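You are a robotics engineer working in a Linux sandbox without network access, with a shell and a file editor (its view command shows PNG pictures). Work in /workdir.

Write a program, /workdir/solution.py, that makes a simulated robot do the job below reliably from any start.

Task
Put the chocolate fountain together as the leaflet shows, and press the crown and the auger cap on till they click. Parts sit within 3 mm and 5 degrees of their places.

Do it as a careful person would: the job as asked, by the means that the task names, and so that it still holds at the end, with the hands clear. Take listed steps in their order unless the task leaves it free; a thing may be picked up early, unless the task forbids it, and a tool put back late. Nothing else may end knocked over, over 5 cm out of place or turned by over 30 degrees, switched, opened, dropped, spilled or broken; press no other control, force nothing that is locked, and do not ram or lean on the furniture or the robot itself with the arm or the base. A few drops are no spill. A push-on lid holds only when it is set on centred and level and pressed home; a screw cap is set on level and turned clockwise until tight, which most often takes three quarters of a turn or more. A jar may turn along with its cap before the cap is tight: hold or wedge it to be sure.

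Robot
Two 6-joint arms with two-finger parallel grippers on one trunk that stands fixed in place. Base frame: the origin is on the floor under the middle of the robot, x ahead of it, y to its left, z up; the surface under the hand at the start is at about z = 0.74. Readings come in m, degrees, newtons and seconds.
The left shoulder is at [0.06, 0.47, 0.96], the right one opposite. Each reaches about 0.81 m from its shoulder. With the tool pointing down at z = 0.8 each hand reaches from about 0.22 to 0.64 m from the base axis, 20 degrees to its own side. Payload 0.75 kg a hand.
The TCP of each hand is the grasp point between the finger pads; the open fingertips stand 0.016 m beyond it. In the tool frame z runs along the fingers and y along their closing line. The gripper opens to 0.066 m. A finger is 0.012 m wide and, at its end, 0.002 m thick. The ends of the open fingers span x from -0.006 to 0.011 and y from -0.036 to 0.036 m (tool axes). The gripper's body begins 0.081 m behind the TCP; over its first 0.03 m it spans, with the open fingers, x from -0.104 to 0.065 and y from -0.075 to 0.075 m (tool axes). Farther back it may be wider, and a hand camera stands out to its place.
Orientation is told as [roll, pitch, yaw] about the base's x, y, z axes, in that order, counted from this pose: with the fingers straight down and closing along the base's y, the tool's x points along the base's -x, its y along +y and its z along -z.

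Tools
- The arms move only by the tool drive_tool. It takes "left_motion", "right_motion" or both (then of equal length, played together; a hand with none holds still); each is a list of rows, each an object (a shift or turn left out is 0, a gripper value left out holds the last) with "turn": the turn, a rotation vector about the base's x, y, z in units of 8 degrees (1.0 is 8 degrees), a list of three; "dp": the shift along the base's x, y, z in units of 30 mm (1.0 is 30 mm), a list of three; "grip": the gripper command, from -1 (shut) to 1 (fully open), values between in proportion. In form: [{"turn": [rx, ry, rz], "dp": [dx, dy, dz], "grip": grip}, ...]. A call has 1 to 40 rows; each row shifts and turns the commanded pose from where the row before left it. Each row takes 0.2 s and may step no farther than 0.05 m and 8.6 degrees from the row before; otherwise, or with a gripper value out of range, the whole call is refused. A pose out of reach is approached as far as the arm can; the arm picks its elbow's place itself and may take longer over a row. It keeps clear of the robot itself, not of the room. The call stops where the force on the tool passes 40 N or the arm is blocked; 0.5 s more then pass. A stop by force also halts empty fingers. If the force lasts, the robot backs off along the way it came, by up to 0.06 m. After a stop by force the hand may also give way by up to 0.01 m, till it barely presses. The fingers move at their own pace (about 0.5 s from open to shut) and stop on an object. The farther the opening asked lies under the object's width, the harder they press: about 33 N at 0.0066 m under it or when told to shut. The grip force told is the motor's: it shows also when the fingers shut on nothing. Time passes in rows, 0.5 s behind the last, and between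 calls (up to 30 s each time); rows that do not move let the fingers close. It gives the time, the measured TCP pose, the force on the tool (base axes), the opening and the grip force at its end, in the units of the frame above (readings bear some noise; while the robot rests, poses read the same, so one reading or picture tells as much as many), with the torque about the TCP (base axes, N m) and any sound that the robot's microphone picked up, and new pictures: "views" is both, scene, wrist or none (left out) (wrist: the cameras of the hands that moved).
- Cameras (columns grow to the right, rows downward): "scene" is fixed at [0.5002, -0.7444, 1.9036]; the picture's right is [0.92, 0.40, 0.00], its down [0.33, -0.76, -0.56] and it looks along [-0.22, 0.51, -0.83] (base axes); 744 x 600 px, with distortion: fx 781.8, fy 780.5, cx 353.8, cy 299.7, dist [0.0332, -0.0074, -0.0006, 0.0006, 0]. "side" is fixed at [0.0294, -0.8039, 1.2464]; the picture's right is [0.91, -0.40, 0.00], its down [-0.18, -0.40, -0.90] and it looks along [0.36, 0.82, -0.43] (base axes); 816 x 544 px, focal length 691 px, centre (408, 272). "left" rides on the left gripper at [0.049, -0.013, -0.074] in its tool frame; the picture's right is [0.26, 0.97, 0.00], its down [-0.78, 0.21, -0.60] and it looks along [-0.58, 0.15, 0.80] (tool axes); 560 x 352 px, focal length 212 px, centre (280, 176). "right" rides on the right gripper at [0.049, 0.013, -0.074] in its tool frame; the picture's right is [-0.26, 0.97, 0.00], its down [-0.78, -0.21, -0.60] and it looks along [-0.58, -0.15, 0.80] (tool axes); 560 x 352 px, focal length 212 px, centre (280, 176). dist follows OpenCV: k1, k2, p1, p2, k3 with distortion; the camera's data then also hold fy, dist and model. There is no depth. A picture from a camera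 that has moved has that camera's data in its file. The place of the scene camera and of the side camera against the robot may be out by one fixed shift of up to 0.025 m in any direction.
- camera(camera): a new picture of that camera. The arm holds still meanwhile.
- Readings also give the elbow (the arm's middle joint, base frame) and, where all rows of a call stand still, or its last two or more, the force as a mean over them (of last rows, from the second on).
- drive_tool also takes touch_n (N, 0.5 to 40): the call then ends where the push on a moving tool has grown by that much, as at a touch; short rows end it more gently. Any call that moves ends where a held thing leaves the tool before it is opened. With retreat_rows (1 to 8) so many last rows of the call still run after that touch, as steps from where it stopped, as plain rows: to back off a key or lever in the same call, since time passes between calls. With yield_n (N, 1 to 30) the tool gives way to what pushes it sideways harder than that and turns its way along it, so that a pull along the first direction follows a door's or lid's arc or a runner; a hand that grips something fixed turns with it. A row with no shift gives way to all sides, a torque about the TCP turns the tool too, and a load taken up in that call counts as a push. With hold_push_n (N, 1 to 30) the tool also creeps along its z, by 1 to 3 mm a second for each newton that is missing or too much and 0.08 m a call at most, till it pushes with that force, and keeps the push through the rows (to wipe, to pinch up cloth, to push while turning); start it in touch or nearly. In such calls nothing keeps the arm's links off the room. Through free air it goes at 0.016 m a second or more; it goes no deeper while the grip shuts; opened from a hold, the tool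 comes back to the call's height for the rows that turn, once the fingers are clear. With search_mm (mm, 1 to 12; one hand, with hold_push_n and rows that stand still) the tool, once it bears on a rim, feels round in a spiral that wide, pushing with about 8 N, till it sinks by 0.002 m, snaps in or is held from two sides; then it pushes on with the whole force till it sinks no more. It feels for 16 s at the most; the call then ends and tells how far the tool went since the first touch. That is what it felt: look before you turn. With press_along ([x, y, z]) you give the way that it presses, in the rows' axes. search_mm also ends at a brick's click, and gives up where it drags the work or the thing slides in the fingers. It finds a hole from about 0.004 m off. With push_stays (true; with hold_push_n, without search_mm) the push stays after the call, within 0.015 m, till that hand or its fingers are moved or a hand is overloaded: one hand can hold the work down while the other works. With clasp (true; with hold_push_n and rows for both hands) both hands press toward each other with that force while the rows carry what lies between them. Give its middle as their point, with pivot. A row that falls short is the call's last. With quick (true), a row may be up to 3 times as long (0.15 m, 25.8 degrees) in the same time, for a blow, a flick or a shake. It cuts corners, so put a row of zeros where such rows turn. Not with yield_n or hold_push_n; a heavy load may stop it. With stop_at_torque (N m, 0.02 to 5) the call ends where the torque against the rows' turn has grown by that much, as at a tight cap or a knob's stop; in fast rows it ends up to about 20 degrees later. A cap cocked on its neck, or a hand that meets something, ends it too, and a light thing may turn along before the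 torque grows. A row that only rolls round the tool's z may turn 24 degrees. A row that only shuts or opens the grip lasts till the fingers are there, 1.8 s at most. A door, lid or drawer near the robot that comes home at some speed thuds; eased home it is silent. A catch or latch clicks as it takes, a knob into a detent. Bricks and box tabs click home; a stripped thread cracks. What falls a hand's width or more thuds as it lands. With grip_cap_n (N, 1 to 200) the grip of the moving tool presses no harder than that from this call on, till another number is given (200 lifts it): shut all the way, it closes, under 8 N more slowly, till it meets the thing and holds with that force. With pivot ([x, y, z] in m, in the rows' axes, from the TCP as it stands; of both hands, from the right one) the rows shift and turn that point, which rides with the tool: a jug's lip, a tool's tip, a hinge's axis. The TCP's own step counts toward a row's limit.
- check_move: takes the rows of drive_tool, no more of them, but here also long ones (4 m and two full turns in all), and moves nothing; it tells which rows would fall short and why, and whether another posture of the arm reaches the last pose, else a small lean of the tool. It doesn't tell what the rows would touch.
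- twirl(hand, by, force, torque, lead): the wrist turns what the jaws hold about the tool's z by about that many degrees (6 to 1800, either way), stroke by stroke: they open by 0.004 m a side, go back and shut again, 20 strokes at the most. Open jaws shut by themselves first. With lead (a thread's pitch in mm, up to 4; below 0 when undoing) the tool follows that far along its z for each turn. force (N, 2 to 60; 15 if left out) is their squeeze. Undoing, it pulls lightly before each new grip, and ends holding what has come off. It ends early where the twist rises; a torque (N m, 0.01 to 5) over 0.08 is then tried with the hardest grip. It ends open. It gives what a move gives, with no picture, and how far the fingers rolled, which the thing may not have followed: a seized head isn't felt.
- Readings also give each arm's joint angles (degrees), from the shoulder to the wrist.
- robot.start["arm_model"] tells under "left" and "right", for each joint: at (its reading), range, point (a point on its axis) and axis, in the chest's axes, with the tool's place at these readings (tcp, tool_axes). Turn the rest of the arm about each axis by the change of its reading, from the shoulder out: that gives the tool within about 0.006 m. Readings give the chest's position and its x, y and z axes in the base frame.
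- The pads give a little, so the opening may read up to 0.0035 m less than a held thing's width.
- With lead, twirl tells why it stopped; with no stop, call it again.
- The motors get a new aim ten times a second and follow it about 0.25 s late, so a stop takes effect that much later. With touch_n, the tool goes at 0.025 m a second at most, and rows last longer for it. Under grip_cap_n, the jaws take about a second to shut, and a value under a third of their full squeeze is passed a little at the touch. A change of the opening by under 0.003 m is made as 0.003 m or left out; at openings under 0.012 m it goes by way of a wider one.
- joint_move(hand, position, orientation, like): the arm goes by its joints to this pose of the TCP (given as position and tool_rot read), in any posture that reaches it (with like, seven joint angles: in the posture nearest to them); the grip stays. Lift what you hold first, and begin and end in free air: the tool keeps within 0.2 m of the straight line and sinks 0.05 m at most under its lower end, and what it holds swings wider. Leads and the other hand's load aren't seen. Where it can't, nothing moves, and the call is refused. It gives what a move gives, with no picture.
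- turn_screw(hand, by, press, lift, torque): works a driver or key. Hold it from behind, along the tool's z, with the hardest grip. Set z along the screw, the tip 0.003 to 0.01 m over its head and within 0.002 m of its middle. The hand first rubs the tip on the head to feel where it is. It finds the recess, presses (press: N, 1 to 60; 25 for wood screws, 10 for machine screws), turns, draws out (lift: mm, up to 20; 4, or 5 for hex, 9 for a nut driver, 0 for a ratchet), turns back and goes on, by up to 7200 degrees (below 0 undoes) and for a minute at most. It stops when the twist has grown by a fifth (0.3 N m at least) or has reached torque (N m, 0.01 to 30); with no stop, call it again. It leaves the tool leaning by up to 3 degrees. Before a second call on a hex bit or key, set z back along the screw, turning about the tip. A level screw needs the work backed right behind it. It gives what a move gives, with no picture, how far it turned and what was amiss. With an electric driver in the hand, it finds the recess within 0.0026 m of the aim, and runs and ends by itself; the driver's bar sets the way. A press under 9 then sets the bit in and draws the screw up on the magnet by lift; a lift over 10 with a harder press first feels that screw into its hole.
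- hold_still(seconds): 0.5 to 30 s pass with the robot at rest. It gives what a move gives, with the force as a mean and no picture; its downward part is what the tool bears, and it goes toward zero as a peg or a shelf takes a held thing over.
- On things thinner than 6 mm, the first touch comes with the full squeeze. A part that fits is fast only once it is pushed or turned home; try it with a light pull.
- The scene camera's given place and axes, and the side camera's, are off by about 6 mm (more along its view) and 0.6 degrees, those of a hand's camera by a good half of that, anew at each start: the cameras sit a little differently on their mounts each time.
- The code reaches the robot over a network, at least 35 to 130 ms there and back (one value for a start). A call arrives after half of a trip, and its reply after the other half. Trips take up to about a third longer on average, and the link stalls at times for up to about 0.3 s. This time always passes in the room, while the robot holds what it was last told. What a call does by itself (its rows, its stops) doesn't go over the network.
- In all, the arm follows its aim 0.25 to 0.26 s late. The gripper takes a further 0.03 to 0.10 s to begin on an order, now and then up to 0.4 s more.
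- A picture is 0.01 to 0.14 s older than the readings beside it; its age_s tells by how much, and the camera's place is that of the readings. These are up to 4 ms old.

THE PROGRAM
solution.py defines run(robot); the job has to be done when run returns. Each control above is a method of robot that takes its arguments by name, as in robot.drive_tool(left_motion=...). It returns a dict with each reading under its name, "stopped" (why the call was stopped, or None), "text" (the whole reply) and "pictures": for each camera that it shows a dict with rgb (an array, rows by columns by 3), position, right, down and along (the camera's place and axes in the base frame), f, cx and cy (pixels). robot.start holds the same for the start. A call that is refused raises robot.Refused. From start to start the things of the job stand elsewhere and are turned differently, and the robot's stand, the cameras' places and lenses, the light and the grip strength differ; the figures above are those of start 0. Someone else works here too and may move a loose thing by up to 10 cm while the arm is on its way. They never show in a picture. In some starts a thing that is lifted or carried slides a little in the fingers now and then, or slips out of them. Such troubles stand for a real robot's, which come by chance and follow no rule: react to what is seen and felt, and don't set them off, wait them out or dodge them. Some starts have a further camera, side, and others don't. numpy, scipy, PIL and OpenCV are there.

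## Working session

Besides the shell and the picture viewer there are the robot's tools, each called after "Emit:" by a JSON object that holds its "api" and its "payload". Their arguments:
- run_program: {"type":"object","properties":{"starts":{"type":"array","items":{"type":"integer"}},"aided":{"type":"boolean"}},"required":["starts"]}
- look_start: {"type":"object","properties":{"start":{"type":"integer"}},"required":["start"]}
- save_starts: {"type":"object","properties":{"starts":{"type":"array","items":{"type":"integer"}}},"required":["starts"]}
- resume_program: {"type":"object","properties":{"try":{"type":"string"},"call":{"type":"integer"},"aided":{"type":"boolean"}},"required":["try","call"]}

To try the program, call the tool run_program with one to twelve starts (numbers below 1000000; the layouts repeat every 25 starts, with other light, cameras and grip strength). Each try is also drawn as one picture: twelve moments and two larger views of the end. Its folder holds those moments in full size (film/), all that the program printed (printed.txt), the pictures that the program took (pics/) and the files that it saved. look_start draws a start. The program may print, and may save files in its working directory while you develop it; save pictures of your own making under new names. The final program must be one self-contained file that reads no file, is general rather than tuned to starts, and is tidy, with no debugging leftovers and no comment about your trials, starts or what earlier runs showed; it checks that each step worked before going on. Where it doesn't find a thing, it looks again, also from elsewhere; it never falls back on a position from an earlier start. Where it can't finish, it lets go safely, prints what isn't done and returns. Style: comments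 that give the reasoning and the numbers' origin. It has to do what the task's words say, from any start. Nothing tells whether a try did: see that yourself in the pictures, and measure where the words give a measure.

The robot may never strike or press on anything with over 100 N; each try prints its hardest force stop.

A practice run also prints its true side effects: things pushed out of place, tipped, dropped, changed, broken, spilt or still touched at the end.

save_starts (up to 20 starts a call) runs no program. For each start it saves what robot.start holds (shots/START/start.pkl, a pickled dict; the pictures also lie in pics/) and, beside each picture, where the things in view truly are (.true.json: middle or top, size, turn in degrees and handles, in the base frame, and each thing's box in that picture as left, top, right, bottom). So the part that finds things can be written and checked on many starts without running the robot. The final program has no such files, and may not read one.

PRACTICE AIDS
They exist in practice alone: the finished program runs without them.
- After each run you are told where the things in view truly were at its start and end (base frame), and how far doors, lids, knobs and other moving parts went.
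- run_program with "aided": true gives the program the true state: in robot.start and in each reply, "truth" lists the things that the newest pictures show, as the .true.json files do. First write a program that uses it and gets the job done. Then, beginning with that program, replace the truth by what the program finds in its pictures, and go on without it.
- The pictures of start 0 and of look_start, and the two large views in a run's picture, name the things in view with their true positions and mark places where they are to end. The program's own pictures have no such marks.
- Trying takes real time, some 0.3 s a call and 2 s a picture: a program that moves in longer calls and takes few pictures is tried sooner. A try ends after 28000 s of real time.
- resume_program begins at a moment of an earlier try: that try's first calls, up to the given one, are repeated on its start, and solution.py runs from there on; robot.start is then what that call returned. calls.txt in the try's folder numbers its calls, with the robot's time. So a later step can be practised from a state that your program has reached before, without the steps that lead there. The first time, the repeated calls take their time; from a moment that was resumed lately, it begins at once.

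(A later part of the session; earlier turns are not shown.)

```bash
cd /workdir; cat src/e_see.py src/f_room.py
```

```text
# ---------------------------------------------------------------------------
# Finding the parts on the table
# ---------------------------------------------------------------------------

TABLE = 0.74
WOOD, PLAIN, DARK, RED, BLUE = range(5)

# What is seen round a standing part: (colour, radius, height) of some rings, in mm.
MARKS = {
    "base": [(PLAIN, 40, 70), (PLAIN, 72, 85), (RED, 45, 30)],
    "bearing": [(BLUE, 9, 8), (WOOD, 22, 0)],
    "auger": [(PLAIN, 5, 12), (PLAIN, 5, 45), (WOOD, 22, 0), (WOOD, 30, 0), (WOOD, 40, 0), (WOOD, 25, 30)],
    "tower": [(DARK, 8, 168), (PLAIN, 20, 40), (WOOD, 36, 0)],
    "large tier": [(PLAIN, 28, 15), (PLAIN, 45, 15), (WOOD, 66, 0)],
    "medium tier": [(PLAIN, 28, 15), (PLAIN, 37, 15), (WOOD, 56, 0)],
    "small tier": [(PLAIN, 21, 30), (PLAIN, 28, 15), (WOOD, 46, 0)],
    "spacer": [(DARK, 21, 8), (WOOD, 5, 0), (WOOD, 33, 0)],
    "crown": [(RED, 12, 15), (RED, 22, 15), (WOOD, 40, 0)],
    "cap": [(DARK, 3, 8), (DARK, 3, 15), (WOOD, 20, 0)],
}
ON_TABLE = [5 * MM, 5 * MM, 0.02 * MM, 0.01 * DEG, 0.01 * DEG, 0.01 * DEG]


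def ramp(value, low, high):
    return np.clip((value - low) / (high - low), 0, 1)


def colours(view):
    """For each pixel how much it looks like each colour, and last whether the fingers leave it free."""
    if "colours" not in view.cache:
        logs = np.log(cv2.GaussianBlur(view.rgb, (0, 0), 0.7) + 0.04)
        # Ratios of the channels hardly change with the light; the wood's own show the camera's cast.
        warm, pale, level = logs[..., 0] - logs[..., 1], logs[..., 1] - logs[..., 2], logs.mean(2)
        woody = (warm > 0.08) & (warm < 0.45) & (pale > 0.17) & (pale < 0.6)
        usual = [np.median(a[woody]) if woody.mean() > 0.02 else b for a, b in ((warm, .21), (pale, .3), (level, -.6))]
        warm, pale, level = warm - usual[0], pale - usual[1], level - usual[2]
        other = ramp(np.hypot(warm, pale), 0.1, 0.24)
        red, blue = ramp(warm - pale, 0.35, 0.7), ramp(-warm - pale, 0.8, 1.2)
        dark = ramp(-level, 0.35, 0.8) * (1 - red) * (1 - blue)
        columns, rows = np.meshgrid(*[np.arange(2, n, 4) for n in view.size])
        R, eye = view.frame.world()
        rays = np.c_[(np.c_[columns.ravel(), rows.ravel()] - view.centre) / view.focal, np.ones(rows.size)]
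        free = cv2.erode(view.clear(eye + rays @ R.T).reshape(rows.shape).astype(np.float32), None)
        view.cache["colours"] = np.dstack([(1 - other) * (1 - dark), other * (1 - red) * (1 - blue) * (1 - dark), dark,
                                           red, blue, cv2.resize(free, tuple(view.size))]).astype(np.float32)
    return view.cache["colours"]


class Chart:
    """Top-down maps of the colours that the views see at some heights over a stretch of the table."""

    CELL = 2.5 * MM

    def __init__(self, views, low, high):
        self.views, self.layers = views, {}
        self.grid = np.stack(np.meshgrid(*[np.arange(a, b, self.CELL) for a, b in zip(low, high)], indexing="ij"), -1)

    def layer(self, height):
        if height not in self.layers:
            points = np.dstack([self.grid, np.full(self.grid.shape[:2], TABLE + height * MM)])
            total, weights = 0, 1e-2
            for view in self.views:
                pixels, way = view.project(points), points - view.frame.world()[1]
                seen = view.sample(pixels, colours(view)[..., :3]), view.sample(pixels, colours(view)[..., 3:])
                # Near and steep views show the most and are hidden the least.
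                weight = seen[1][..., 2] * view.inside(pixels) * way[..., 2] ** 2 / (way ** 2).sum(-1) ** 2
                total, weights = total + weight[..., None] * np.dstack(seen), weights + weight
            self.layers[height] = (total / weights[..., None]).astype(np.float32)
        return self.layers[height]

    def bare(self, radius):
        """Places 20 mm apart where there is nothing but wood within this radius."""
        size = 2 * int(radius / self.CELL) + 1
        wood = cv2.erode(cv2.blur(self.layer(0)[..., WOOD], (5, 5)), np.ones((size, size), np.uint8))
        return [np.r_[place, TABLE] for place in self.grid[::8, ::8][wood[::8, ::8] > 0.5]]

    def candidates(self, name, count, taken=()):
        """The places, clear of the bodies `taken`, whose colours suit the part best."""
        score = np.ones(self.grid.shape[:2])
        for body in taken:
            away = np.linalg.norm(self.grid - body.world()[1][:2], axis=-1)
            score *= away > body.shape.radius + 0.5 * SHAPES[name].radius
        for colour, radius, height in MARKS[name]:
            steps = np.arange(-int(radius * MM / self.CELL) - 2, int(radius * MM / self.CELL) + 3)
            ring = np.exp(-(np.hypot(*np.meshgrid(steps, steps)) - radius * MM / self.CELL) ** 2)
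            score = score * np.maximum(cv2.filter2D(self.layer(height)[..., colour], -1, ring / ring.sum()), 0)
        score = score ** (1 / len(MARKS[name]))
        found = []
        while len(found) < count and score.max() > 0.1:
            place = self.grid.reshape(-1, 2)[score.argmax()]
            found.append(np.r_[place, TABLE])
            score = score * (np.linalg.norm(self.grid - place, axis=-1) > 1.2 * SHAPES[name].radius + 5 * MM)
        return found


def standing(name, place, spread=ON_TABLE):
    """A frame for a part that stands on the table; only the auger's turn about its axis shows."""
    body = Frame(t=place, shape=SHAPES[name], spread=np.r_[spread[:5], 0.5 if name == "auger" else spread[5]])
    body.name = name
    return body


def facing(views, body, count):
    """The views that show a body largest."""
    def worth(view):
        points = body.t + np.outer([0.1, 0.5, 0.9], UP * body.shape.height)
        share = (view.inside(view.project(points)) & view.clear(points)).mean()
        return share / np.linalg.norm(points[1] - view.frame.world()[1]) ** 2
    return sorted((view for view in views if worth(view) > 0), key=worth, reverse=True)[:count]


def align(views, body, others, shifts, blur=1.2):
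    """Shift a body, and turn it if it is the auger, to where its edges fit best.  Gives how well."""
    start, tried = body.R, []
    for turn in np.arange(0, 360, 60 if isinstance(body.shape, Screw) else 360) * DEG:
        body.R = start @ rot_z(turn)
        tried.append((*best_shift(views, body, others, shifts, blur), body.R))
    shift, score, body.R = max(tried, key=lambda t: t[1])
    body.t, body.R0 = body.t + shift, body.R0 @ start.T @ body.R
    return score


def across(half, step):
    return lattice(([1, 0, 0], half, step), ([0, 1, 0], half, step))


def sighting(views, name, place, others, within):
    """A part standing near this place, fitted to the views.  Its `merit` is the share of its edges that they show."""
    body = standing(name, place)
    views = facing(views, body, 5)
    align(views, body, others, across(within, max(1.5 * MM, within / 10)))
    body.expect(body.cov)
    fit = Fit(views, [body], others, (3, 2, 1.5))
    found, share = fit.support()
    body.merit = share * found / (found + 6)   # a few points may match by chance
    return body


def apart(a, b):
    """The gap between two parts on the table."""
    return np.linalg.norm((a.world()[1] - b.world()[1])[:2]) - a.shape.radius - b.shape.radius


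class Calibration(Fit):
    """A fit in which the hands' poses err as the joints' offsets do: one step of a Kalman filter.

    `scatter` is how far each view's pose may be off beyond that (shift, turn).
    """

    def __init__(self, views, base, bodies, blocks, reaches, scatter):
        self.rig = views[0].arm.rig
        self.H = np.zeros((6 * len(views) + 6, 15))
        self.H[-6:-3, 12:] = np.eye(3)
        for i, view in enumerate(views):
            j = 6 * self.rig.arms.index(view.arm)
            view.tool.R0, view.tool.t0, J = forward(view.arm.shoulder, view.read + view.arm.offset)
            self.H[6 * i:6 * i + 6, j:j + 6] = J
        noise = np.r_[np.tile(np.repeat(scatter, 3), len(views)), [0.01 * MM] * 3, [0.01 * DEG] * 3]
        self.expected = self.H @ self.rig.doubt @ self.H.T + np.diag(noise ** 2)
        super().__init__(views, bodies, blocks, reaches, ([view.tool for view in views] + [base], self.expected))

    def accept(self):
        """Take over what the fit has shown of the offsets and the base."""
        n = len(self.expected)
        gain = self.rig.doubt @ self.H.T @ np.linalg.inv(self.expected)
        change = gain @ np.concatenate([frame.offset() for frame in self.free[:n // 6]])
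        self.rig.doubt = self.rig.doubt - gain @ (self.expected - self.cov[:n, :n]) @ gain.T
        for arm, more in zip(self.rig.arms, change[:12].reshape(2, 6)):
            arm.offset = arm.offset + more
        self.free[n // 6 - 1].expect(None)


FAR_VIEWS, NEAR_VIEWS = (0.7 * MM, 0.25 * DEG), (0.12 * MM, 0.06 * DEG)
WORK_AREA = (0.15, -0.62), (0.66, 0.56)   # as far as the hands can work


def find_base(views, base, mounted, guesses, doubt):
    """Put the base where the views show it, and shift them, by up to `doubt` (rad), till they agree on it."""
    tried = []
    for base.t in guesses + Chart(views, *WORK_AREA).candidates("base", 10):
        tried.append((align(facing(views, base, 8), base, mounted, across(24 * MM, 4 * MM), blur=3.0), base.t))
    if not tried:
        return False
    base.t = max(tried, key=lambda t: t[0])[1]
    base.expect(ON_TABLE)
    for view in facing(views, base, len(views)):
        R = view.frame.world()[0]
        shifts = np.linalg.norm(base.t - view.tool.t) * lattice((R[:, 0], doubt, 0.006), (R[:, 1], doubt, 0.006))
        shift, score = best_shift([view], base, mounted, shifts)
        view.tool.t = view.tool.t - shift * (score > 0.27)
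    return Calibration(views, base, [base] + mounted, [], (6, 5, 4, 3, 2, 2), FAR_VIEWS).support()[1] > 0.3


def find_parts(views, names, known, least):
    """The named parts as far as the views show them with this merit; no two get the same place.

    The likeliest places are tried first, and there only a match beyond doubt is taken.
    """
    chart, wanted, found = Chart(views, *WORK_AREA), list(names), []
    for count, needed in ((3, 0.55), (15, least)):
        seen = [sighting(views, name, place, known + found, 5 * MM + 0.2 * SHAPES[name].radius)
                for name in SHAPES if name in wanted for place in chart.candidates(name, count, known + found)]
        for body in sorted(seen, key=lambda body: -body.merit):
            if body.name in wanted and body.merit > needed and all(apart(body, b) > -8 * MM for b in found + known):
                wanted.remove(body.name)
                found.append(body)
    return found


# ---------------------------------------------------------------------------
# Room for the hands
# ---------------------------------------------------------------------------

def skin(corners, spacing):
    """Points on the surface of the convex solid with these corners (mm)."""
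    corners, points = np.array(corners, float), {}
    for a, b, c in corners[ConvexHull(corners).simplices]:
        n = int(max(np.linalg.norm([a - b, b - c, c - a], axis=1)) / spacing) + 1
        for i, j in zip(*np.triu_indices(n + 1)):
            point = a + i / n * (b - a) + (n - j) / n * (c - a)
            points.setdefault(tuple(np.round(point / spacing)), point)
    return np.vstack([corners, list(points.values())]) * MM


def box(x, y, z):
    return [[a, b, c] for a in x for b in y for c in z]


FINGER_SKIN = np.vstack([skin(FINGER_BLADE, 8), skin(FINGER_KNUCKLE, 14)])
# The fingers' rail, the housings on either side of it, and the motors up to the wrist.
BODY_SKIN = np.vstack([skin(box((-30, 30), (-75, 75), (-81, -115)), 14),
                       skin(box((-104, -30), (-28, 28), (-96, -150)), 12),
                       skin(box((30, 65), (-25, 25), (-81, -111)), 14),
                       skin(box((-40, 40), (-45, 45), (-115, -240)), 22)])
DISTANCES = {}


def distances(shape):
    """The distance from a part in mm, tabled by radius and by height from 100 mm under its foot."""
    if shape not in DISTANCES:
        free = np.ones((400, 200), np.uint8)
        cv2.fillPoly(free, [np.round(shape.rz / MM + [0, 100]).astype(np.int32)], 0)
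        if isinstance(shape, Screw):
            free[100:100 + round(shape.high / MM), :round(shape.radius / MM) + 1] = 0
        DISTANCES[shape] = cv2.distanceTransform(free, cv2.DIST_L2, cv2.DIST_MASK_PRECISE)
    return DISTANCES[shape]


def distance(points, bodies):
    """The least distance of the points from these bodies; anything over 0.1 m counts as that."""
    least = 0.1
    for body in bodies:
        R, t = body.world()
        local = (points - t) @ R / MM
        radius, height = np.hypot(local[:, 0], local[:, 1]) + 0.5, local[:, 2] + 100.5
        near = (radius < 200) & (height >= 0) & (height < 400)
        if near.any():
            gap = distances(body.shape)[height[near].astype(int), radius[near].astype(int)].min() * MM
            # A tall part that stands free falls at a touch, so it gets a wider berth.
            least = min(least, gap - 4 * MM * (body.parent is None and body.shape.height > 0.15))
    return least


def hull_points(body):
    """Points round a part, in its parent's frame."""
    turns = np.arange(12) * 30 * DEG
    heights = np.linspace(0, body.shape.height, 2 + int(body.shape.height / 0.02))
    ring = body.shape.radius * np.c_[np.cos(turns), np.sin(turns), 0 * turns]
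    return (ring + heights[:, None, None] * UP).reshape(-1, 3) @ body.R.T + body.t


def sweep(arm, path, opening, load=None):
    """Points along a path of joint angles: on the fingertips and the load, the shanks, the body, in the forearm."""
    finger = FINGER_SKIN + [0, opening / 2, 0]
    finger = np.vstack([finger, finger * [1, -1, 1]])
    at_tip = finger[:, 2] > -8 * MM
    tips = np.vstack([finger[at_tip]] + ([hull_points(load)] if load else []))
    poses = [forward(arm.shoulder, q)[:2] for q in path]
    forearm = [np.linspace(arm.shoulder + rot_z(q[0]) @ rot_y(q[1]) @ UPPER_ARM, t - HAND * R[:, 2], 12)
               for q, (R, t) in zip(path, poses)]
    return [np.vstack([points @ R.T + t for R, t in poses])
            for points in (tips, finger[~at_tip], BODY_SKIN)] + [np.vstack(forearm)]


class Room:
    """What stands on the table, and how far a hand stays from it."""

    LEAFLET_TOP, CLUTTER_TOP = TABLE + 0.27, TABLE + 0.19
    PLATFORM = 0.17, 0.835   # front edge and top of the plate that the arms stand on

    def __init__(self):
        self.base, self.mounted, self.loose, self.bare = standing("base", TABLE * UP), [], [], []
        # Leaflets stand behind the parts and other things beside them, so no more is taken
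        # to be free than the parts themselves show: how far back and how far out, right and left.
        self.back, self.out = np.zeros(2), np.zeros(2)

    def widen(self):
        self.back = np.maximum(self.back, self.base.t[0] + self.base.shape.radius + 12 * MM)
        for body in self.loose:
            side = int(body.t[1] > 0)
            self.back[side] = max(self.back[side], body.t[0] + body.shape.radius + 18 * MM)
            self.out[side] = max(self.out[side], abs(body.t[1]))

    def take_off(self, body):
        """Count a part on the fountain as a loose one, so that it is fetched and fitted again."""
        body.parent, body.R, body.t = None, *body.world()
        self.loose.append(body)

    def fountain(self):
        return [self.base] + self.mounted

    def bodies(self):
        return self.fountain() + self.loose

    def bounds(self, points):
        """The least distance of the points from the leaflets, the things beside them and the platform."""
        x, y, z = points.T
        # The right leaflet leans away from the robot, the left one towards it.
        right = np.maximum((self.back[0] - x) * 0.85 + (z - TABLE) * 0.5, y - 0.02)
        left = np.maximum(self.back[1] - x, -0.02 - y)
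        leaflets = np.maximum(np.minimum(left, right), z - self.LEAFLET_TOP)
        side = (y > 0).astype(int)
        clutter = np.max([self.back[side] - 0.05 - x, self.out[side] + 0.07 - abs(y), z - self.CLUTTER_TOP], axis=0)
        return min(leaflets.min(), clutter.min(), np.maximum(x - self.PLATFORM[0], z - self.PLATFORM[1]).min())

    def clearance(self, arm, path, opening, load=None, held=None, touched=()):
        """The least gap round a hand and its load along a path of joint angles.

        The fingers may touch the body that they are to hold (`held`) and the
        table; their tips may also touch the bodies that are `touched`.
        """
        tips, shanks, body, forearm = sweep(arm, path, opening, load)
        others = [b for b in self.bodies() if b is not held]
        return min(distance(tips, [b for b in others if b not in touched]), distance(shanks, others),
                   distance(body, self.bodies()), distance(forearm, self.bodies()) - 0.04,
                   self.bounds(np.vstack([tips, shanks, body])), body[:, 2].min() - TABLE + 4 * MM)

    def route(self, arm, start, end, point, opening, load=None):
        """Joint angles from one (place, attitude) up, across and down to another, and their clearance up there."""
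        best = None, -1
        lowest = max(start[0][2], end[0][2])
        for z in np.arange(lowest, max(lowest + MM, 1.15), 0.025):
            up, down = ascent(arm, *start, z, point), ascent(arm, *end, z, point)
            stops = up + down[::-1]
            legs = [arm.line(a, b, point) for a, b in zip(stops, stops[1:])]
            if up and down and all(good for _, good in legs[1:]):
                clearance = self.clearance(arm, sum((path for path, _ in legs[1:-1]), []), opening, load)
                if clearance > best[1] + MM:
                    best = sum((path for path, _ in legs), []), clearance
            if best[1] > 25 * MM:
                break
        return best


def ascent(arm, place, attitude, z, point):
    """Stops from a pose up to a height and out of its yaw; the last stretch slants if the arm is too near or far."""
    ahead, away = attitude * [1, 1, 0], (place - arm.shoulder)[:2]
    # The wrist can be raised furthest about 0.33 m from the shoulder.
    easy = np.r_[arm.shoulder[:2] + unit(away) * (0.33 + HAND * np.sin(attitude[0])), z]
    for low in np.linspace(z, place[2], 2 + int((z - place[2]) / 0.02)):
        top = np.r_[place[:2], low]
        if arm.line((top, attitude), (top, ahead), point)[1]:
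            return [(place, attitude), (top, attitude), (top, ahead)] + [(easy, ahead)] * int(low < z)
    return []
```

```bash
cd /workdir; cat src/g_plan.py; cat dev/rec.py dev/play.py dev/e10.py dev/n.sh dev/stat.py
```

```text
# ---------------------------------------------------------------------------
# The steps, and how each part is taken
# ---------------------------------------------------------------------------

# The leaflet's order.  Heights of the part's foot over the table, in mm, from the parts' sizes: where it comes
# to rest, what it has to pass over, and where its bore meets its guide (the part of that step, else the base).
Step = namedtuple("Step", "name seat over mouth guide")
STEPS = [Step("bearing", 78, 102, 102, None), Step("auger", 86, 102, 102, None), Step("tower", 66, 264, 220, 1),
         Step("large tier", 106, 264, 234, 2), Step("spacer", 136, 264, 234, 2), Step("medium tier", 148, 264, 234, 2),
         Step("spacer", 178, 264, 234, 2), Step("small tier", 190, 264, 234, 2),
         Step("crown", 225.7, 264, 253, 1), Step("cap", 253, 264, 264, 1)]

# Where each part is gripped: its width there and the heights that suit (mm), and the hand's best tilt (degrees).
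# The hand leans so that it passes beside the tower, and so that its camera sees the part's foot.
Hold = namedtuple("Hold", "width heights tilt")
HOLDS = {"bearing": Hold(27, [8], 30), "auger": Hold(27, [100, 120], 40), "tower": Hold(36, [90, 110], 45),
         "large tier": Hold(46, [26], 48), "medium tier": Hold(46, [26], 40), "small tier": Hold(46, [26], 40),
         "spacer": Hold(46, [8.5], 40), "crown": Hold(52, [20], 35), "cap": Hold(18, [15], 35)}

# What is pressed home: at what height over its foot and with what opening (mm), with what part of the fingers,
# at what tilts.  The fingertips stand in the crown's cup on either side of the shaft.  The cap has so much play that
# it would tip under them and miss its catch, so the fingers' flat underside is laid on it.
Press = namedtuple("Press", "height opening point tilts")
PRESSES = {"crown": Press(14.1, 20, TIP, range(25, 71, 5)), "cap": Press(20, 4, FLANK, [80])}

# Gaps round the hand.  It comes within about 3 mm of where it is meant to go.
AMPLE, ENOUGH, LEAST = 12 * MM, 7 * MM, 3 * MM
HOVER = 45 * MM   # the hand looks again from this far before it closes in
YAWS = [0] + [side * yaw for yaw in range(15, 151, 15) for side in (1, -1)]


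def open_for(name):
    return min(WIDEST, (HOLDS[name].width + 18) * MM)


class Grasp:
    """A way to take a part, or to set it down: the arm, how high up the fingers close, and the hand's attitude."""

    def __init__(self, arm, body, height, attitude, awkward=0.0):
        self.arm, self.body, self.height, self.attitude, self.clearance = arm, body, height, attitude, -1
        self.joints, self.within = backward(arm.shoulder, self.place(), attitude, PAD)
        self.axes = forward(arm.shoulder, self.joints)[0]
        # How much another grasp is to be preferred, counted in degrees of tilt from the best one.
        # On a part that hangs aslant both fingers should close at the same height.
        self.awkward = (awkward + abs(attitude[0] / DEG - HOLDS[body.name].tilt) + 0.3 * abs(attitude[2] / DEG)
                        + 20 * straight([self.joints], 10 * DEG) + 200 * abs(self.axes[:, 1] @ body.R[:, 2]))

    def place(self):
        return self.body.t + self.height * self.body.R[:, 2]

    def hover(self):
        return self.place() - HOVER * self.axes[:, 2]

    def try_out(self, room, beat):
        """Find the least gap while the hand comes down, closes in and goes up, unless it can't beat a given one."""
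        place, opening, turned = self.place(), open_for(self.body.name), self.attitude
        if self.within and room.clearance(self.arm, [self.joints], opening, held=self.body) > beat:
            hover, z, ahead = self.hover(), max(1.03, place[2]), turned * [1, 1, 0]
            over, top = np.r_[hover[:2], z], np.r_[place[:2], z]
            stops = [(over, ahead), (over, turned), (hover, turned), (place, turned), (top, turned), (top, ahead)]
            legs = [self.arm.line(a, b, PAD, 0.03) for a, b in zip(stops, stops[1:])]
            if all(good for _, good in legs):
                self.clearance = room.clearance(self.arm, sum((path for path, _ in legs), []), opening, held=self.body)


def best_grasp(room, bodies, holds):
    """The handiest grasp with ample room, else the roomiest, else None.

    `holds` lists (arm, height, tilt, how awkward that is later on).
    """
    grasps = [Grasp(arm, body, height, np.array([tilt, 0, yaw * DEG]), awkward)
              for body in bodies for arm, height, tilt, awkward in holds for yaw in YAWS]
    best = None
    for grasp in sorted(grasps, key=lambda g: g.awkward):
        beat = max(gap_of(best) + MM, LEAST)
        grasp.try_out(room, beat)
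        if grasp.clearance > beat:
            best = grasp
        if gap_of(best) >= AMPLE:
            break
    return best


def gap_of(grasp):
    return grasp.clearance if grasp else 0.0


def grasp_for(room, arms, step):
    """The best grasp with which this step's part can be taken, and also lowered onto its seat and let go."""
    hold, holds = HOLDS[step.name], []
    for arm, height, tilt in product(arms, hold.heights, np.radians(range(hold.tilt - 25, hold.tilt + 26, 5))):
        top, mouth, seat = ((room.base.t + (z + height) * MM * UP, (tilt, 0, 0))
                            for z in (step.over + 18, step.mouth - 10, step.seat))
        (upper, good), (lower, also_good) = arm.line(top, mouth, PAD, 0.03), arm.line(mouth, seat, PAD, 0.03)
        # The arm must still reach if the part pivots a little and needs steeper fingers to be upright.
        if (good and also_good and backward(arm.shoulder, top[0], (tilt - 6 * DEG, 0, 0), PAD)[1]
                and room.clearance(arm, upper + lower, hold.width * MM, touched=room.fountain()) > ENOUGH
                and room.clearance(arm, lower[-1:], open_for(step.name), touched=room.fountain()) > ENOUGH):
            # The fine moves at the mouth suffer most from a straight wrist.
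            holds.append((arm, height * MM, tilt, 30 * straight(upper[-1:], 14 * DEG) + 12 * straight(lower, 9 * DEG)))
    return best_grasp(room, [body for body in room.loose if body.name == step.name], holds)


def free_spots(room, body):
    """Bare places among the parts where there is most room for this one."""
    def gap(spot):
        moved = standing(body.name, spot)
        return min([0.07, room.bounds(hull_points(moved)) + 0.02]
                   + [apart(moved, other) - other.shape.height / 8 for other in room.bodies() if other is not body])

    spots = [spot for spot in room.bare if abs(spot[1]) <= room.out[int(spot[1] > 0)]
             and spot[0] > room.PLATFORM[0] + 0.07 and np.linalg.norm(spot - body.t) > 0.03 and gap(spot) > 0.025]
    chosen = []
    for spot in sorted(spots, key=lambda spot: 0.05 * np.linalg.norm(spot - body.t) - gap(spot)):
        if all(np.linalg.norm(spot - other) > 0.035 for other in chosen):
            chosen.append(spot)
    return chosen[:12]


def way_out(room, arms, step, beat):
    """Two grasps that move the step's part, or one that is in its way, so that the step has more room; or None."""
    wanted, best = [body for body in room.loose if body.name == step.name], None
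    for body in sorted(room.loose, key=lambda body: min(apart(body, other) for other in wanted))[:4]:
        hold, start = HOLDS[body.name], body.t
        own = next(later for later in STEPS[len(room.mounted):] if later.name == body.name)
        take = best_grasp(room, [body], [(arm, height * MM, tilt * DEG, 0) for arm in arms for height in hold.heights
                                         for tilt in range(0, hold.tilt + 16, 10)])
        for spot in free_spots(room, body) if gap_of(take) > beat else []:
            body.t = spot
            put = best_grasp(room, [body], [(take.arm, take.height, take.attitude[0], 0)])
            gap = min(take.clearance, gap_of(put), AMPLE)
            for later in {step, own}:
                if gap > beat:
                    gap = min(gap, gap_of(grasp_for(room, arms, later)))
            body.t = start
            if gap > beat:
                put.body = standing(body.name, spot)
                beat, best = gap, (take, put)
            if beat >= min(AMPLE, take.clearance):
                break
        if beat >= AMPLE:
            break
    return best




# ---- development only ----
import pickle as _pk, time as _time, traceback as _tb, os as _os, sys as _sys
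RESUME = None
_G = globals()
def _ids():
    d = {'shape:' + k: v for k, v in SHAPES.items()}
    d.update({'finger:%d%d' % (s, i): FINGER_BLOCKS[s][i] for s in (-1, 1) for i in (0, 1)})
    d.update({'class:' + k: v for k, v in _G.items() if isinstance(v, type) and v.__module__ == Frame.__module__})
    return d
def save_state(job, path):
    ids = {id(v): k for k, v in _ids().items()}; ids[id(job.rig.robot)] = 'robot'
    class P(_pk.Pickler):
        def persistent_id(s, o): return ids.get(id(o)) or ('none' if isinstance(o, (View, Fit)) else None)
        def reducer_override(s, o):
            if id(type(o)) in ids: return (object.__new__, (type(o),), o.__dict__) if hasattr(o, '__dict__') and not isinstance(o, tuple) else (type(o), tuple(o))
            return NotImplemented
    pics = job.rig.reading.pop('pictures', None)
    with open(path, 'wb') as f: P(f).dump(job)
    job.rig.reading['pictures'] = pics
def load_state(path, robot):
    ids = _ids(); ids['robot'] = robot; ids['none'] = None
    class U(_pk.Unpickler):
        def persistent_load(s, k): return ids[k]
    with open(path, 'rb') as f: return U(f).load()
def checkpoint(job):
    r = job.rig.robot
    if isinstance(r, Rec):
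        n = len(r.log) - 1 + r.first; save_state(job, 'state_%d.pkl' % n)
class Rec:
    def __init__(s, robot):
        s.r = robot; s.start = robot.start; s.Refused = robot.Refused; s.log = [('start', {}, s.pack(robot.start))]; s.first = 0
    def pack(s, r):
        r = dict(r)
        if r.get('pictures'): r['pictures'] = {k: dict(p, rgb=cv2.imencode('.png', np.asarray(p['rgb']))[1]) for k, p in r['pictures'].items()}
        return r
    def __getattr__(s, n):
        def f(**k):
            r = getattr(s.r, n)(**k); s.log.append((n, k, s.pack(r))); return r
        return f
    def save(s): _pk.dump(s.log, open('log.pkl', 'wb'))
_main = run
def run(robot):
    r = Rec(robot)
    try:
        if RESUME:
            r.first = RESUME[1]; load_state('/workdir/runs/%s/state_%d.pkl' % RESUME, r).work()
        else: _main(r)
    except (Exception, SystemExit): _tb.print_exc()
    finally: r.save()

# ---- notes ----
_NAME={'fountain base':'base','auger bearing':'bearing','fountain auger':'auger','fountain tower':'tower','tier spacer':'spacer','fountain crown':'crown','auger cap':'cap'}
_notes=[None]; _last={}
def note(*a,end='\n'):
    if _notes[0] is None: _notes[0]=open(_os.environ.get('NOTES','notes.txt'),'w')
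    print(*a,file=_notes[0],flush=True,end=end)
def mm(v): return np.round(np.asarray(v)*1e3,1).tolist()
def lean(R): return np.round(R[:2,2]/DEG,1).tolist()
def sup(f,bodies=None,view=None):
    M=[m for m in f.matches if m['body'] in (bodies or f.bodies) and view in (None,m['view'])]
    n=sum(len(m['rest']) for m in M); return '%.2f/%d'%(sum((m['clear']*np.exp(-(m['rest']/.8)**2)).sum() for m in M)/max(n,1),n)
def _true(job,name): return [t for t in job.rig.reading.get('truth',[]) if _NAME.get(t['name'],t['name'])==name]
def _rel(job,name,near):
    T=_true(job,name); B=_true(job,'base')
    if B: _last['base']=B[0]['centre']
    if not T or 'base' not in _last: return ''
    t=min(T,key=lambda t:np.linalg.norm(np.subtract(t['centre'],near)))
    return 'true %s tilt %s'%(mm(np.subtract(t['centre'],_last['base'])+[0,0,.051-SHAPES[name].height/2]),t.get('tilt'))
def _wrap(cls,name,before=None,after=None):
    f=getattr(cls,name)
    def g(s,*a,**k):
        c=before(s,*a,**k) if before else None
        r=f(s,*a,**k)
        if after: after(s,c,r,*a,**k)
        return r
    setattr(cls,name,g)
def _calls(job): r=job.rig.robot; return len(r.log)-1+r.first if isinstance(r,Rec) else r.i+r.first
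_wrap(Fit,'__init__',None,lambda s,c,r,*a,**k:_last.__setitem__('fit',s))
_wrap(Job,'advance',lambda s:(checkpoint(s),note('== [call %d] t=%.0f'%(_calls(s),s.rig.reading['time_s']),STEPS[s.done].name)))
_wrap(Job,'press',lambda s,step:(checkpoint(s),note('-- press [call %d]'%_calls(s))))
_wrap(Job,'recover',lambda s:(note('-- recover [call %d]'%_calls(s))))
_wrap(Job,'locate',None,lambda s,c,r,views,names:note('  locate',r,len(views),'views',sup(_last['fit']),'base',mm(s.room.base.t),[(b.name[:3],round(float(getattr(b,'merit',0)),2)) for b in s.room.loose],'offsets',np.round([a.offset/DEG for a in s.arms],1).tolist()))
_wrap(Job,'pick',lambda s,g:(note('  pick',g.body.name,g.arm.name,mm(g.height),np.degrees(g.attitude).round().tolist(),'room',mm(g.clearance),'at',mm(g.body.t)),_last.__setitem__('pick',(g.body,g.body.t))))
_wrap(Job,'set_down',lambda s,g:note('  set down at',mm(g.body.t)))
def _settle_before(s,target,att,point,within,*a,**k):
    p=_last.pop('pick',None)
    if p: note('  hover moved',mm(p[0].t-p[1]),sup(_last['fit']))
    return len(s.rig.robot.log) if isinstance(s.rig.robot,Rec) else 0
_wrap(Arm,'settle',_settle_before,lambda s,c,r,target,att,point,*a,**k:note('    settle z %.0f x%d'%((target[2]-TABLE)*1e3,len(s.rig.robot.log)-c if c else 0),mm(s.where(point)-target)))
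def _move_after(s,c,r,target,attitude=None,point=TCP,step=0,**k):
    if k.get('free') is False: note('    down z %.0f'%((target[2]-TABLE)*1e3),mm(s.where(point)-target),'F',s.rig.reading[s.name+'_force'])
_wrap(Arm,'move',None,_move_after)
_wrap(Job,'see_held',lambda s,*a:(s.held.R,s.held.t),lambda s,c,r,view,*a:note('  in hand',mm(s.held.t-c[1]),'turn',np.round(rotvec(s.held.R@c[0].T)/DEG,1).tolist(),'%.2f'%r,'w',mm(s.arm.opening())))
def _obs_after(s,c,f,views,more=()):
    txt=''
    for b in more:
        R,t=b.world(); txt+=' %s %s %s '%(mm(t-s.room.base.t),lean(R),_rel(s,b.name,t+b.shape.middle))+' '.join(sup(f,[b],v) for v in views)
    note('  see',txt,'| fountain',*[sup(f,s.room.fountain(),v) for v in views],'inn',*[mm(v.tool.offset()[:3]) for v in views])
_wrap(Job,'observe',None,_obs_after)
_wrap(Job,'inspect',lambda s,*a:note('  released'))
def _push_before(s,point,most): _last['push']=(s.where(point),s.joints(),point,np.array(s.rig.reading[s.name+'_force']))
_wrap(Arm,'push',_push_before,lambda s,*a:_last.pop('push',None))
def _drive_after(s,c,r,*a,**k):
    if 'push' in _last:
        p,q,point,F=_last['push']; o=unit((p-s.shoulder)*[1,1,0]); B=np.c_[o,np.cross(UP,o),UP]
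        note('    push',mm((s.where(point)-p)@B),'dq',np.round((s.joints()-q)/DEG,1).tolist(),'F',np.round(np.array(s.rig.reading[s.name+'_force'])@B).tolist(),s.rig.clicked)
_wrap(Arm,'drive',None,_drive_after)
def _call_after(s,c,r,tool,**k):
    if r.get('stopped') or r.get('heard'): note('  !!',tool,r.get('stopped'),r.get('heard'))
_wrap(Rig,'call',None,_call_after)
_ti=Trouble.__init__
def _trouble(s,m): _ti(s,m); _last.pop('push',None); _last.pop('pick',None); note('  TROUBLE',m,sup(_last['fit']) if 'fit' in _last else '')
Trouble.__init__=_trouble
_route=Room.route
def _r(s,*a,**k):
    r=_route(s,*a,**k)
    if r[1]<.015: note('    tight route',mm(r[1]))
    return r
Room.route=_r


for _n in ('dip','hook'): _wrap(Job,_n,None,lambda s,c,r,step,*a:note('  DIP',step.name,s.arm.name,np.round(a,1).tolist(),'%.1f'%(s.foot()-step.mouth)))
"""offline replay of the present build against a logged try: play(run, call) -> job, with FITS collected"""
import sys,glob,pickle,json,os
sys.path.insert(0,'/workdir/dev')
os.environ.setdefault('NOTES','/tmp/notes.txt')
exec(compile(open(os.environ.get('SOL','/workdir/solution.py')).read(),'solution.py','exec'))
from zoom import zoom
from mont import mont
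np.set_printoptions(suppress=True,linewidth=200)
def bgr(v): return (v.rgb[:,:,::-1]*255).astype(np.uint8)
def overlay(fit,view,s=3,box=None,gamma=.8,bodies=None,pad=12):
    d=[];P=[]
    for m in fit.matches:
        if m['view'] is view and (bodies is None or m['body'] in bodies):
            ok=m['clear']*np.exp(-(m.get('rest',m['offset'])/.8)**2); px=m['pixels']
            d+=[(p,(0,255,0) if o>.5 else (0,255,255) if o>.15 else (0,0,255)) for p,o in zip(px,ok)]; P.append(px)
    if box is None:
        if not P: return bgr(view)
        P=np.vstack(P); box=np.r_[np.maximum(P.min(0)-pad,0),np.minimum(P.max(0)+pad,view.size)].astype(int)
    if s>20: s=min(8,s/max(box[2]-box[0],box[3]-box[1]))
    return zoom(bgr(view),*box,s,gamma,0,d)
def unpack(r):
    r=dict(r)
    if r.get('pictures'): r['pictures']={k:dict(p,rgb=cv2.imdecode(p['rgb'],1)) for k,p in r['pictures'].items()}
    return r
class Done(BaseException): pass
def rundir(name): return sorted(glob.glob(f'/workdir/runs/{name}*' if '_' not in name else f'/workdir/runs/{name}'))[-1]
def log(name): return pickle.load(open(rundir(name)+'/log.pkl','rb'))
class Tape:
    Refused=RuntimeError
    def __init__(s,name,call=0,last=1e9):
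        s.dir=rundir(name); s.L=log(name); first=min([int(f.split('_')[-1][:-4]) for f in glob.glob(s.dir+'/state_*.pkl')]+[1e9]) if 'RESUME = (' in open(s.dir+'/solution.py').read() else 0
        s.first=first; s.i=call-first; s.start=unpack(s.L[0][2]); s.last=last-first
    def __getattr__(s,n):
        def f(**k):
            if s.i+1>=len(s.L) or s.i>=s.last: raise Done
            if n!='camera':
                if s.L[s.i+1][0]=='camera': return {'stopped':None,'text':'',**{a:b for l in s.L[max(0,s.i-3):s.i+1] for a,b in l[2].items() if a!='pictures'}}
                s.i+=1; return unpack(s.L[s.i][2])
            r={}
            while True:
                s.i+=1
                if s.i>=len(s.L): raise Done
                r.update(s.L[s.i][2])
                if s.L[s.i][0]=='camera' and s.L[s.i][1]==k: return unpack(r)
        return f
FITS=[]; _init=Fit.__init__
def _hook(self,*a,**k):
    _init(self,*a,**k); FITS.append(self)
    if 'TAPE' in globals(): self.call=TAPE.i+TAPE.first
Fit.__init__=_hook
def play(name,call=0,last=1e9,prep=None):
    global TAPE; TAPE=t=Tape(name,call,last); job=None
    try:
        job=load_state(f'{t.dir}/state_{call}.pkl',t) if call else Job(t)
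        if prep: prep(job)
        job.work()
    except (Done,SystemExit): pass
    return job
def show(fits,cols=2,s=760,out='/workdir/pics/m.png',**k):
    mont([overlay(f,v,s,**k) for f in fits for v in f.views],cols,out,1,[f'{getattr(f,"call","")} {getattr(getattr(v,"arm",0),"name","")} {sup(f,None,v)}' for f in fits for v in f.views])

_thread = Job.thread; _dropped = set()
def _thr(self, step):
    if self.done not in _dropped and 2 <= self.done <= 8:
        _dropped.add(self.done); rs = np.random.RandomState(int(self.rig.reading['time_s'] * 10))
        self.travel(self.arm, self.on_axis(step, step.over + 12), self.level(), self.held.t)
        self.watch(step, self.held.t)
        self.measure(2 * MM, 2 * DEG)
        k = rs.randint(3)
        if k > 0: self.centre(step, step.over + 5, 2 * MM)
        if k > 1: self.centre(step, step.mouth + 6, 2.5 * MM)
        self.arm.grip(self.arm.opening() + 6 * MM); self.arm.grip(0)
        note('  DROPPED', k, mm(self.arm.opening()), _rel(self, step.name, self.on_axis(step, 240)))
        if not self.still_held(): raise Trouble('test drop')
    _thread(self, step)
Job.thread = _thr
#!/bin/sh
# n.sh run [from-pattern]: compact notes
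grep -v "in hand" /workdir/runs/$1/notes.txt | sed -e 's/| fountain.*//' -e 's/stopped in row.*limit/FORCE/' -e 's/(the readings.*//' | cut -c1-150 | sed -n "/${2:-.}/,\$p"
import sys,glob,re,collections
dirs=sorted(d for a in sys.argv[1:] for d in glob.glob(f'/workdir/runs/{a}*'))
ring=collections.defaultdict(lambda:[0,0])
for d in dirs:
    out=[];cur=None;L=open(d+'/notes.txt').read().split('\n');tr=[]
    for l in L:
        if l.startswith('== '):
            nm=re.sub(r'.*t=\d+ ','',l)
            if not cur or cur[0]!=nm: cur=[nm,0,0,'']; out.append(cur)
        if 'DIP' in l:
            cur[1]+=1; cur[3]=re.search(r' (left|right) ',l).group(1)[0]
            m=re.search(r'\) (\([\d., ]+\)) (-?[\d.]+)',l)
            if m: k=(m.group(1)); ring[k][0]+=float(m.group(2))<-2.5; ring[k][1]+=1
        if 'TROUBLE' in l: cur and cur.__setitem__(2,cur[2]+1)
    snaps=[re.search(r'F \[.*, (-?[\d.]+)\]',L[i+1]) for i,l in enumerate(L) if 'snap' in l]
    print(d.split('/')[-1],' '.join(f'{c[0][:3]}{c[3]}:{c[1]}'+'!'*c[2] for c in out),'snaps',[s and s.group(1) for s in snaps])
print({k:tuple(v) for k,v in sorted(ring.items())})
```

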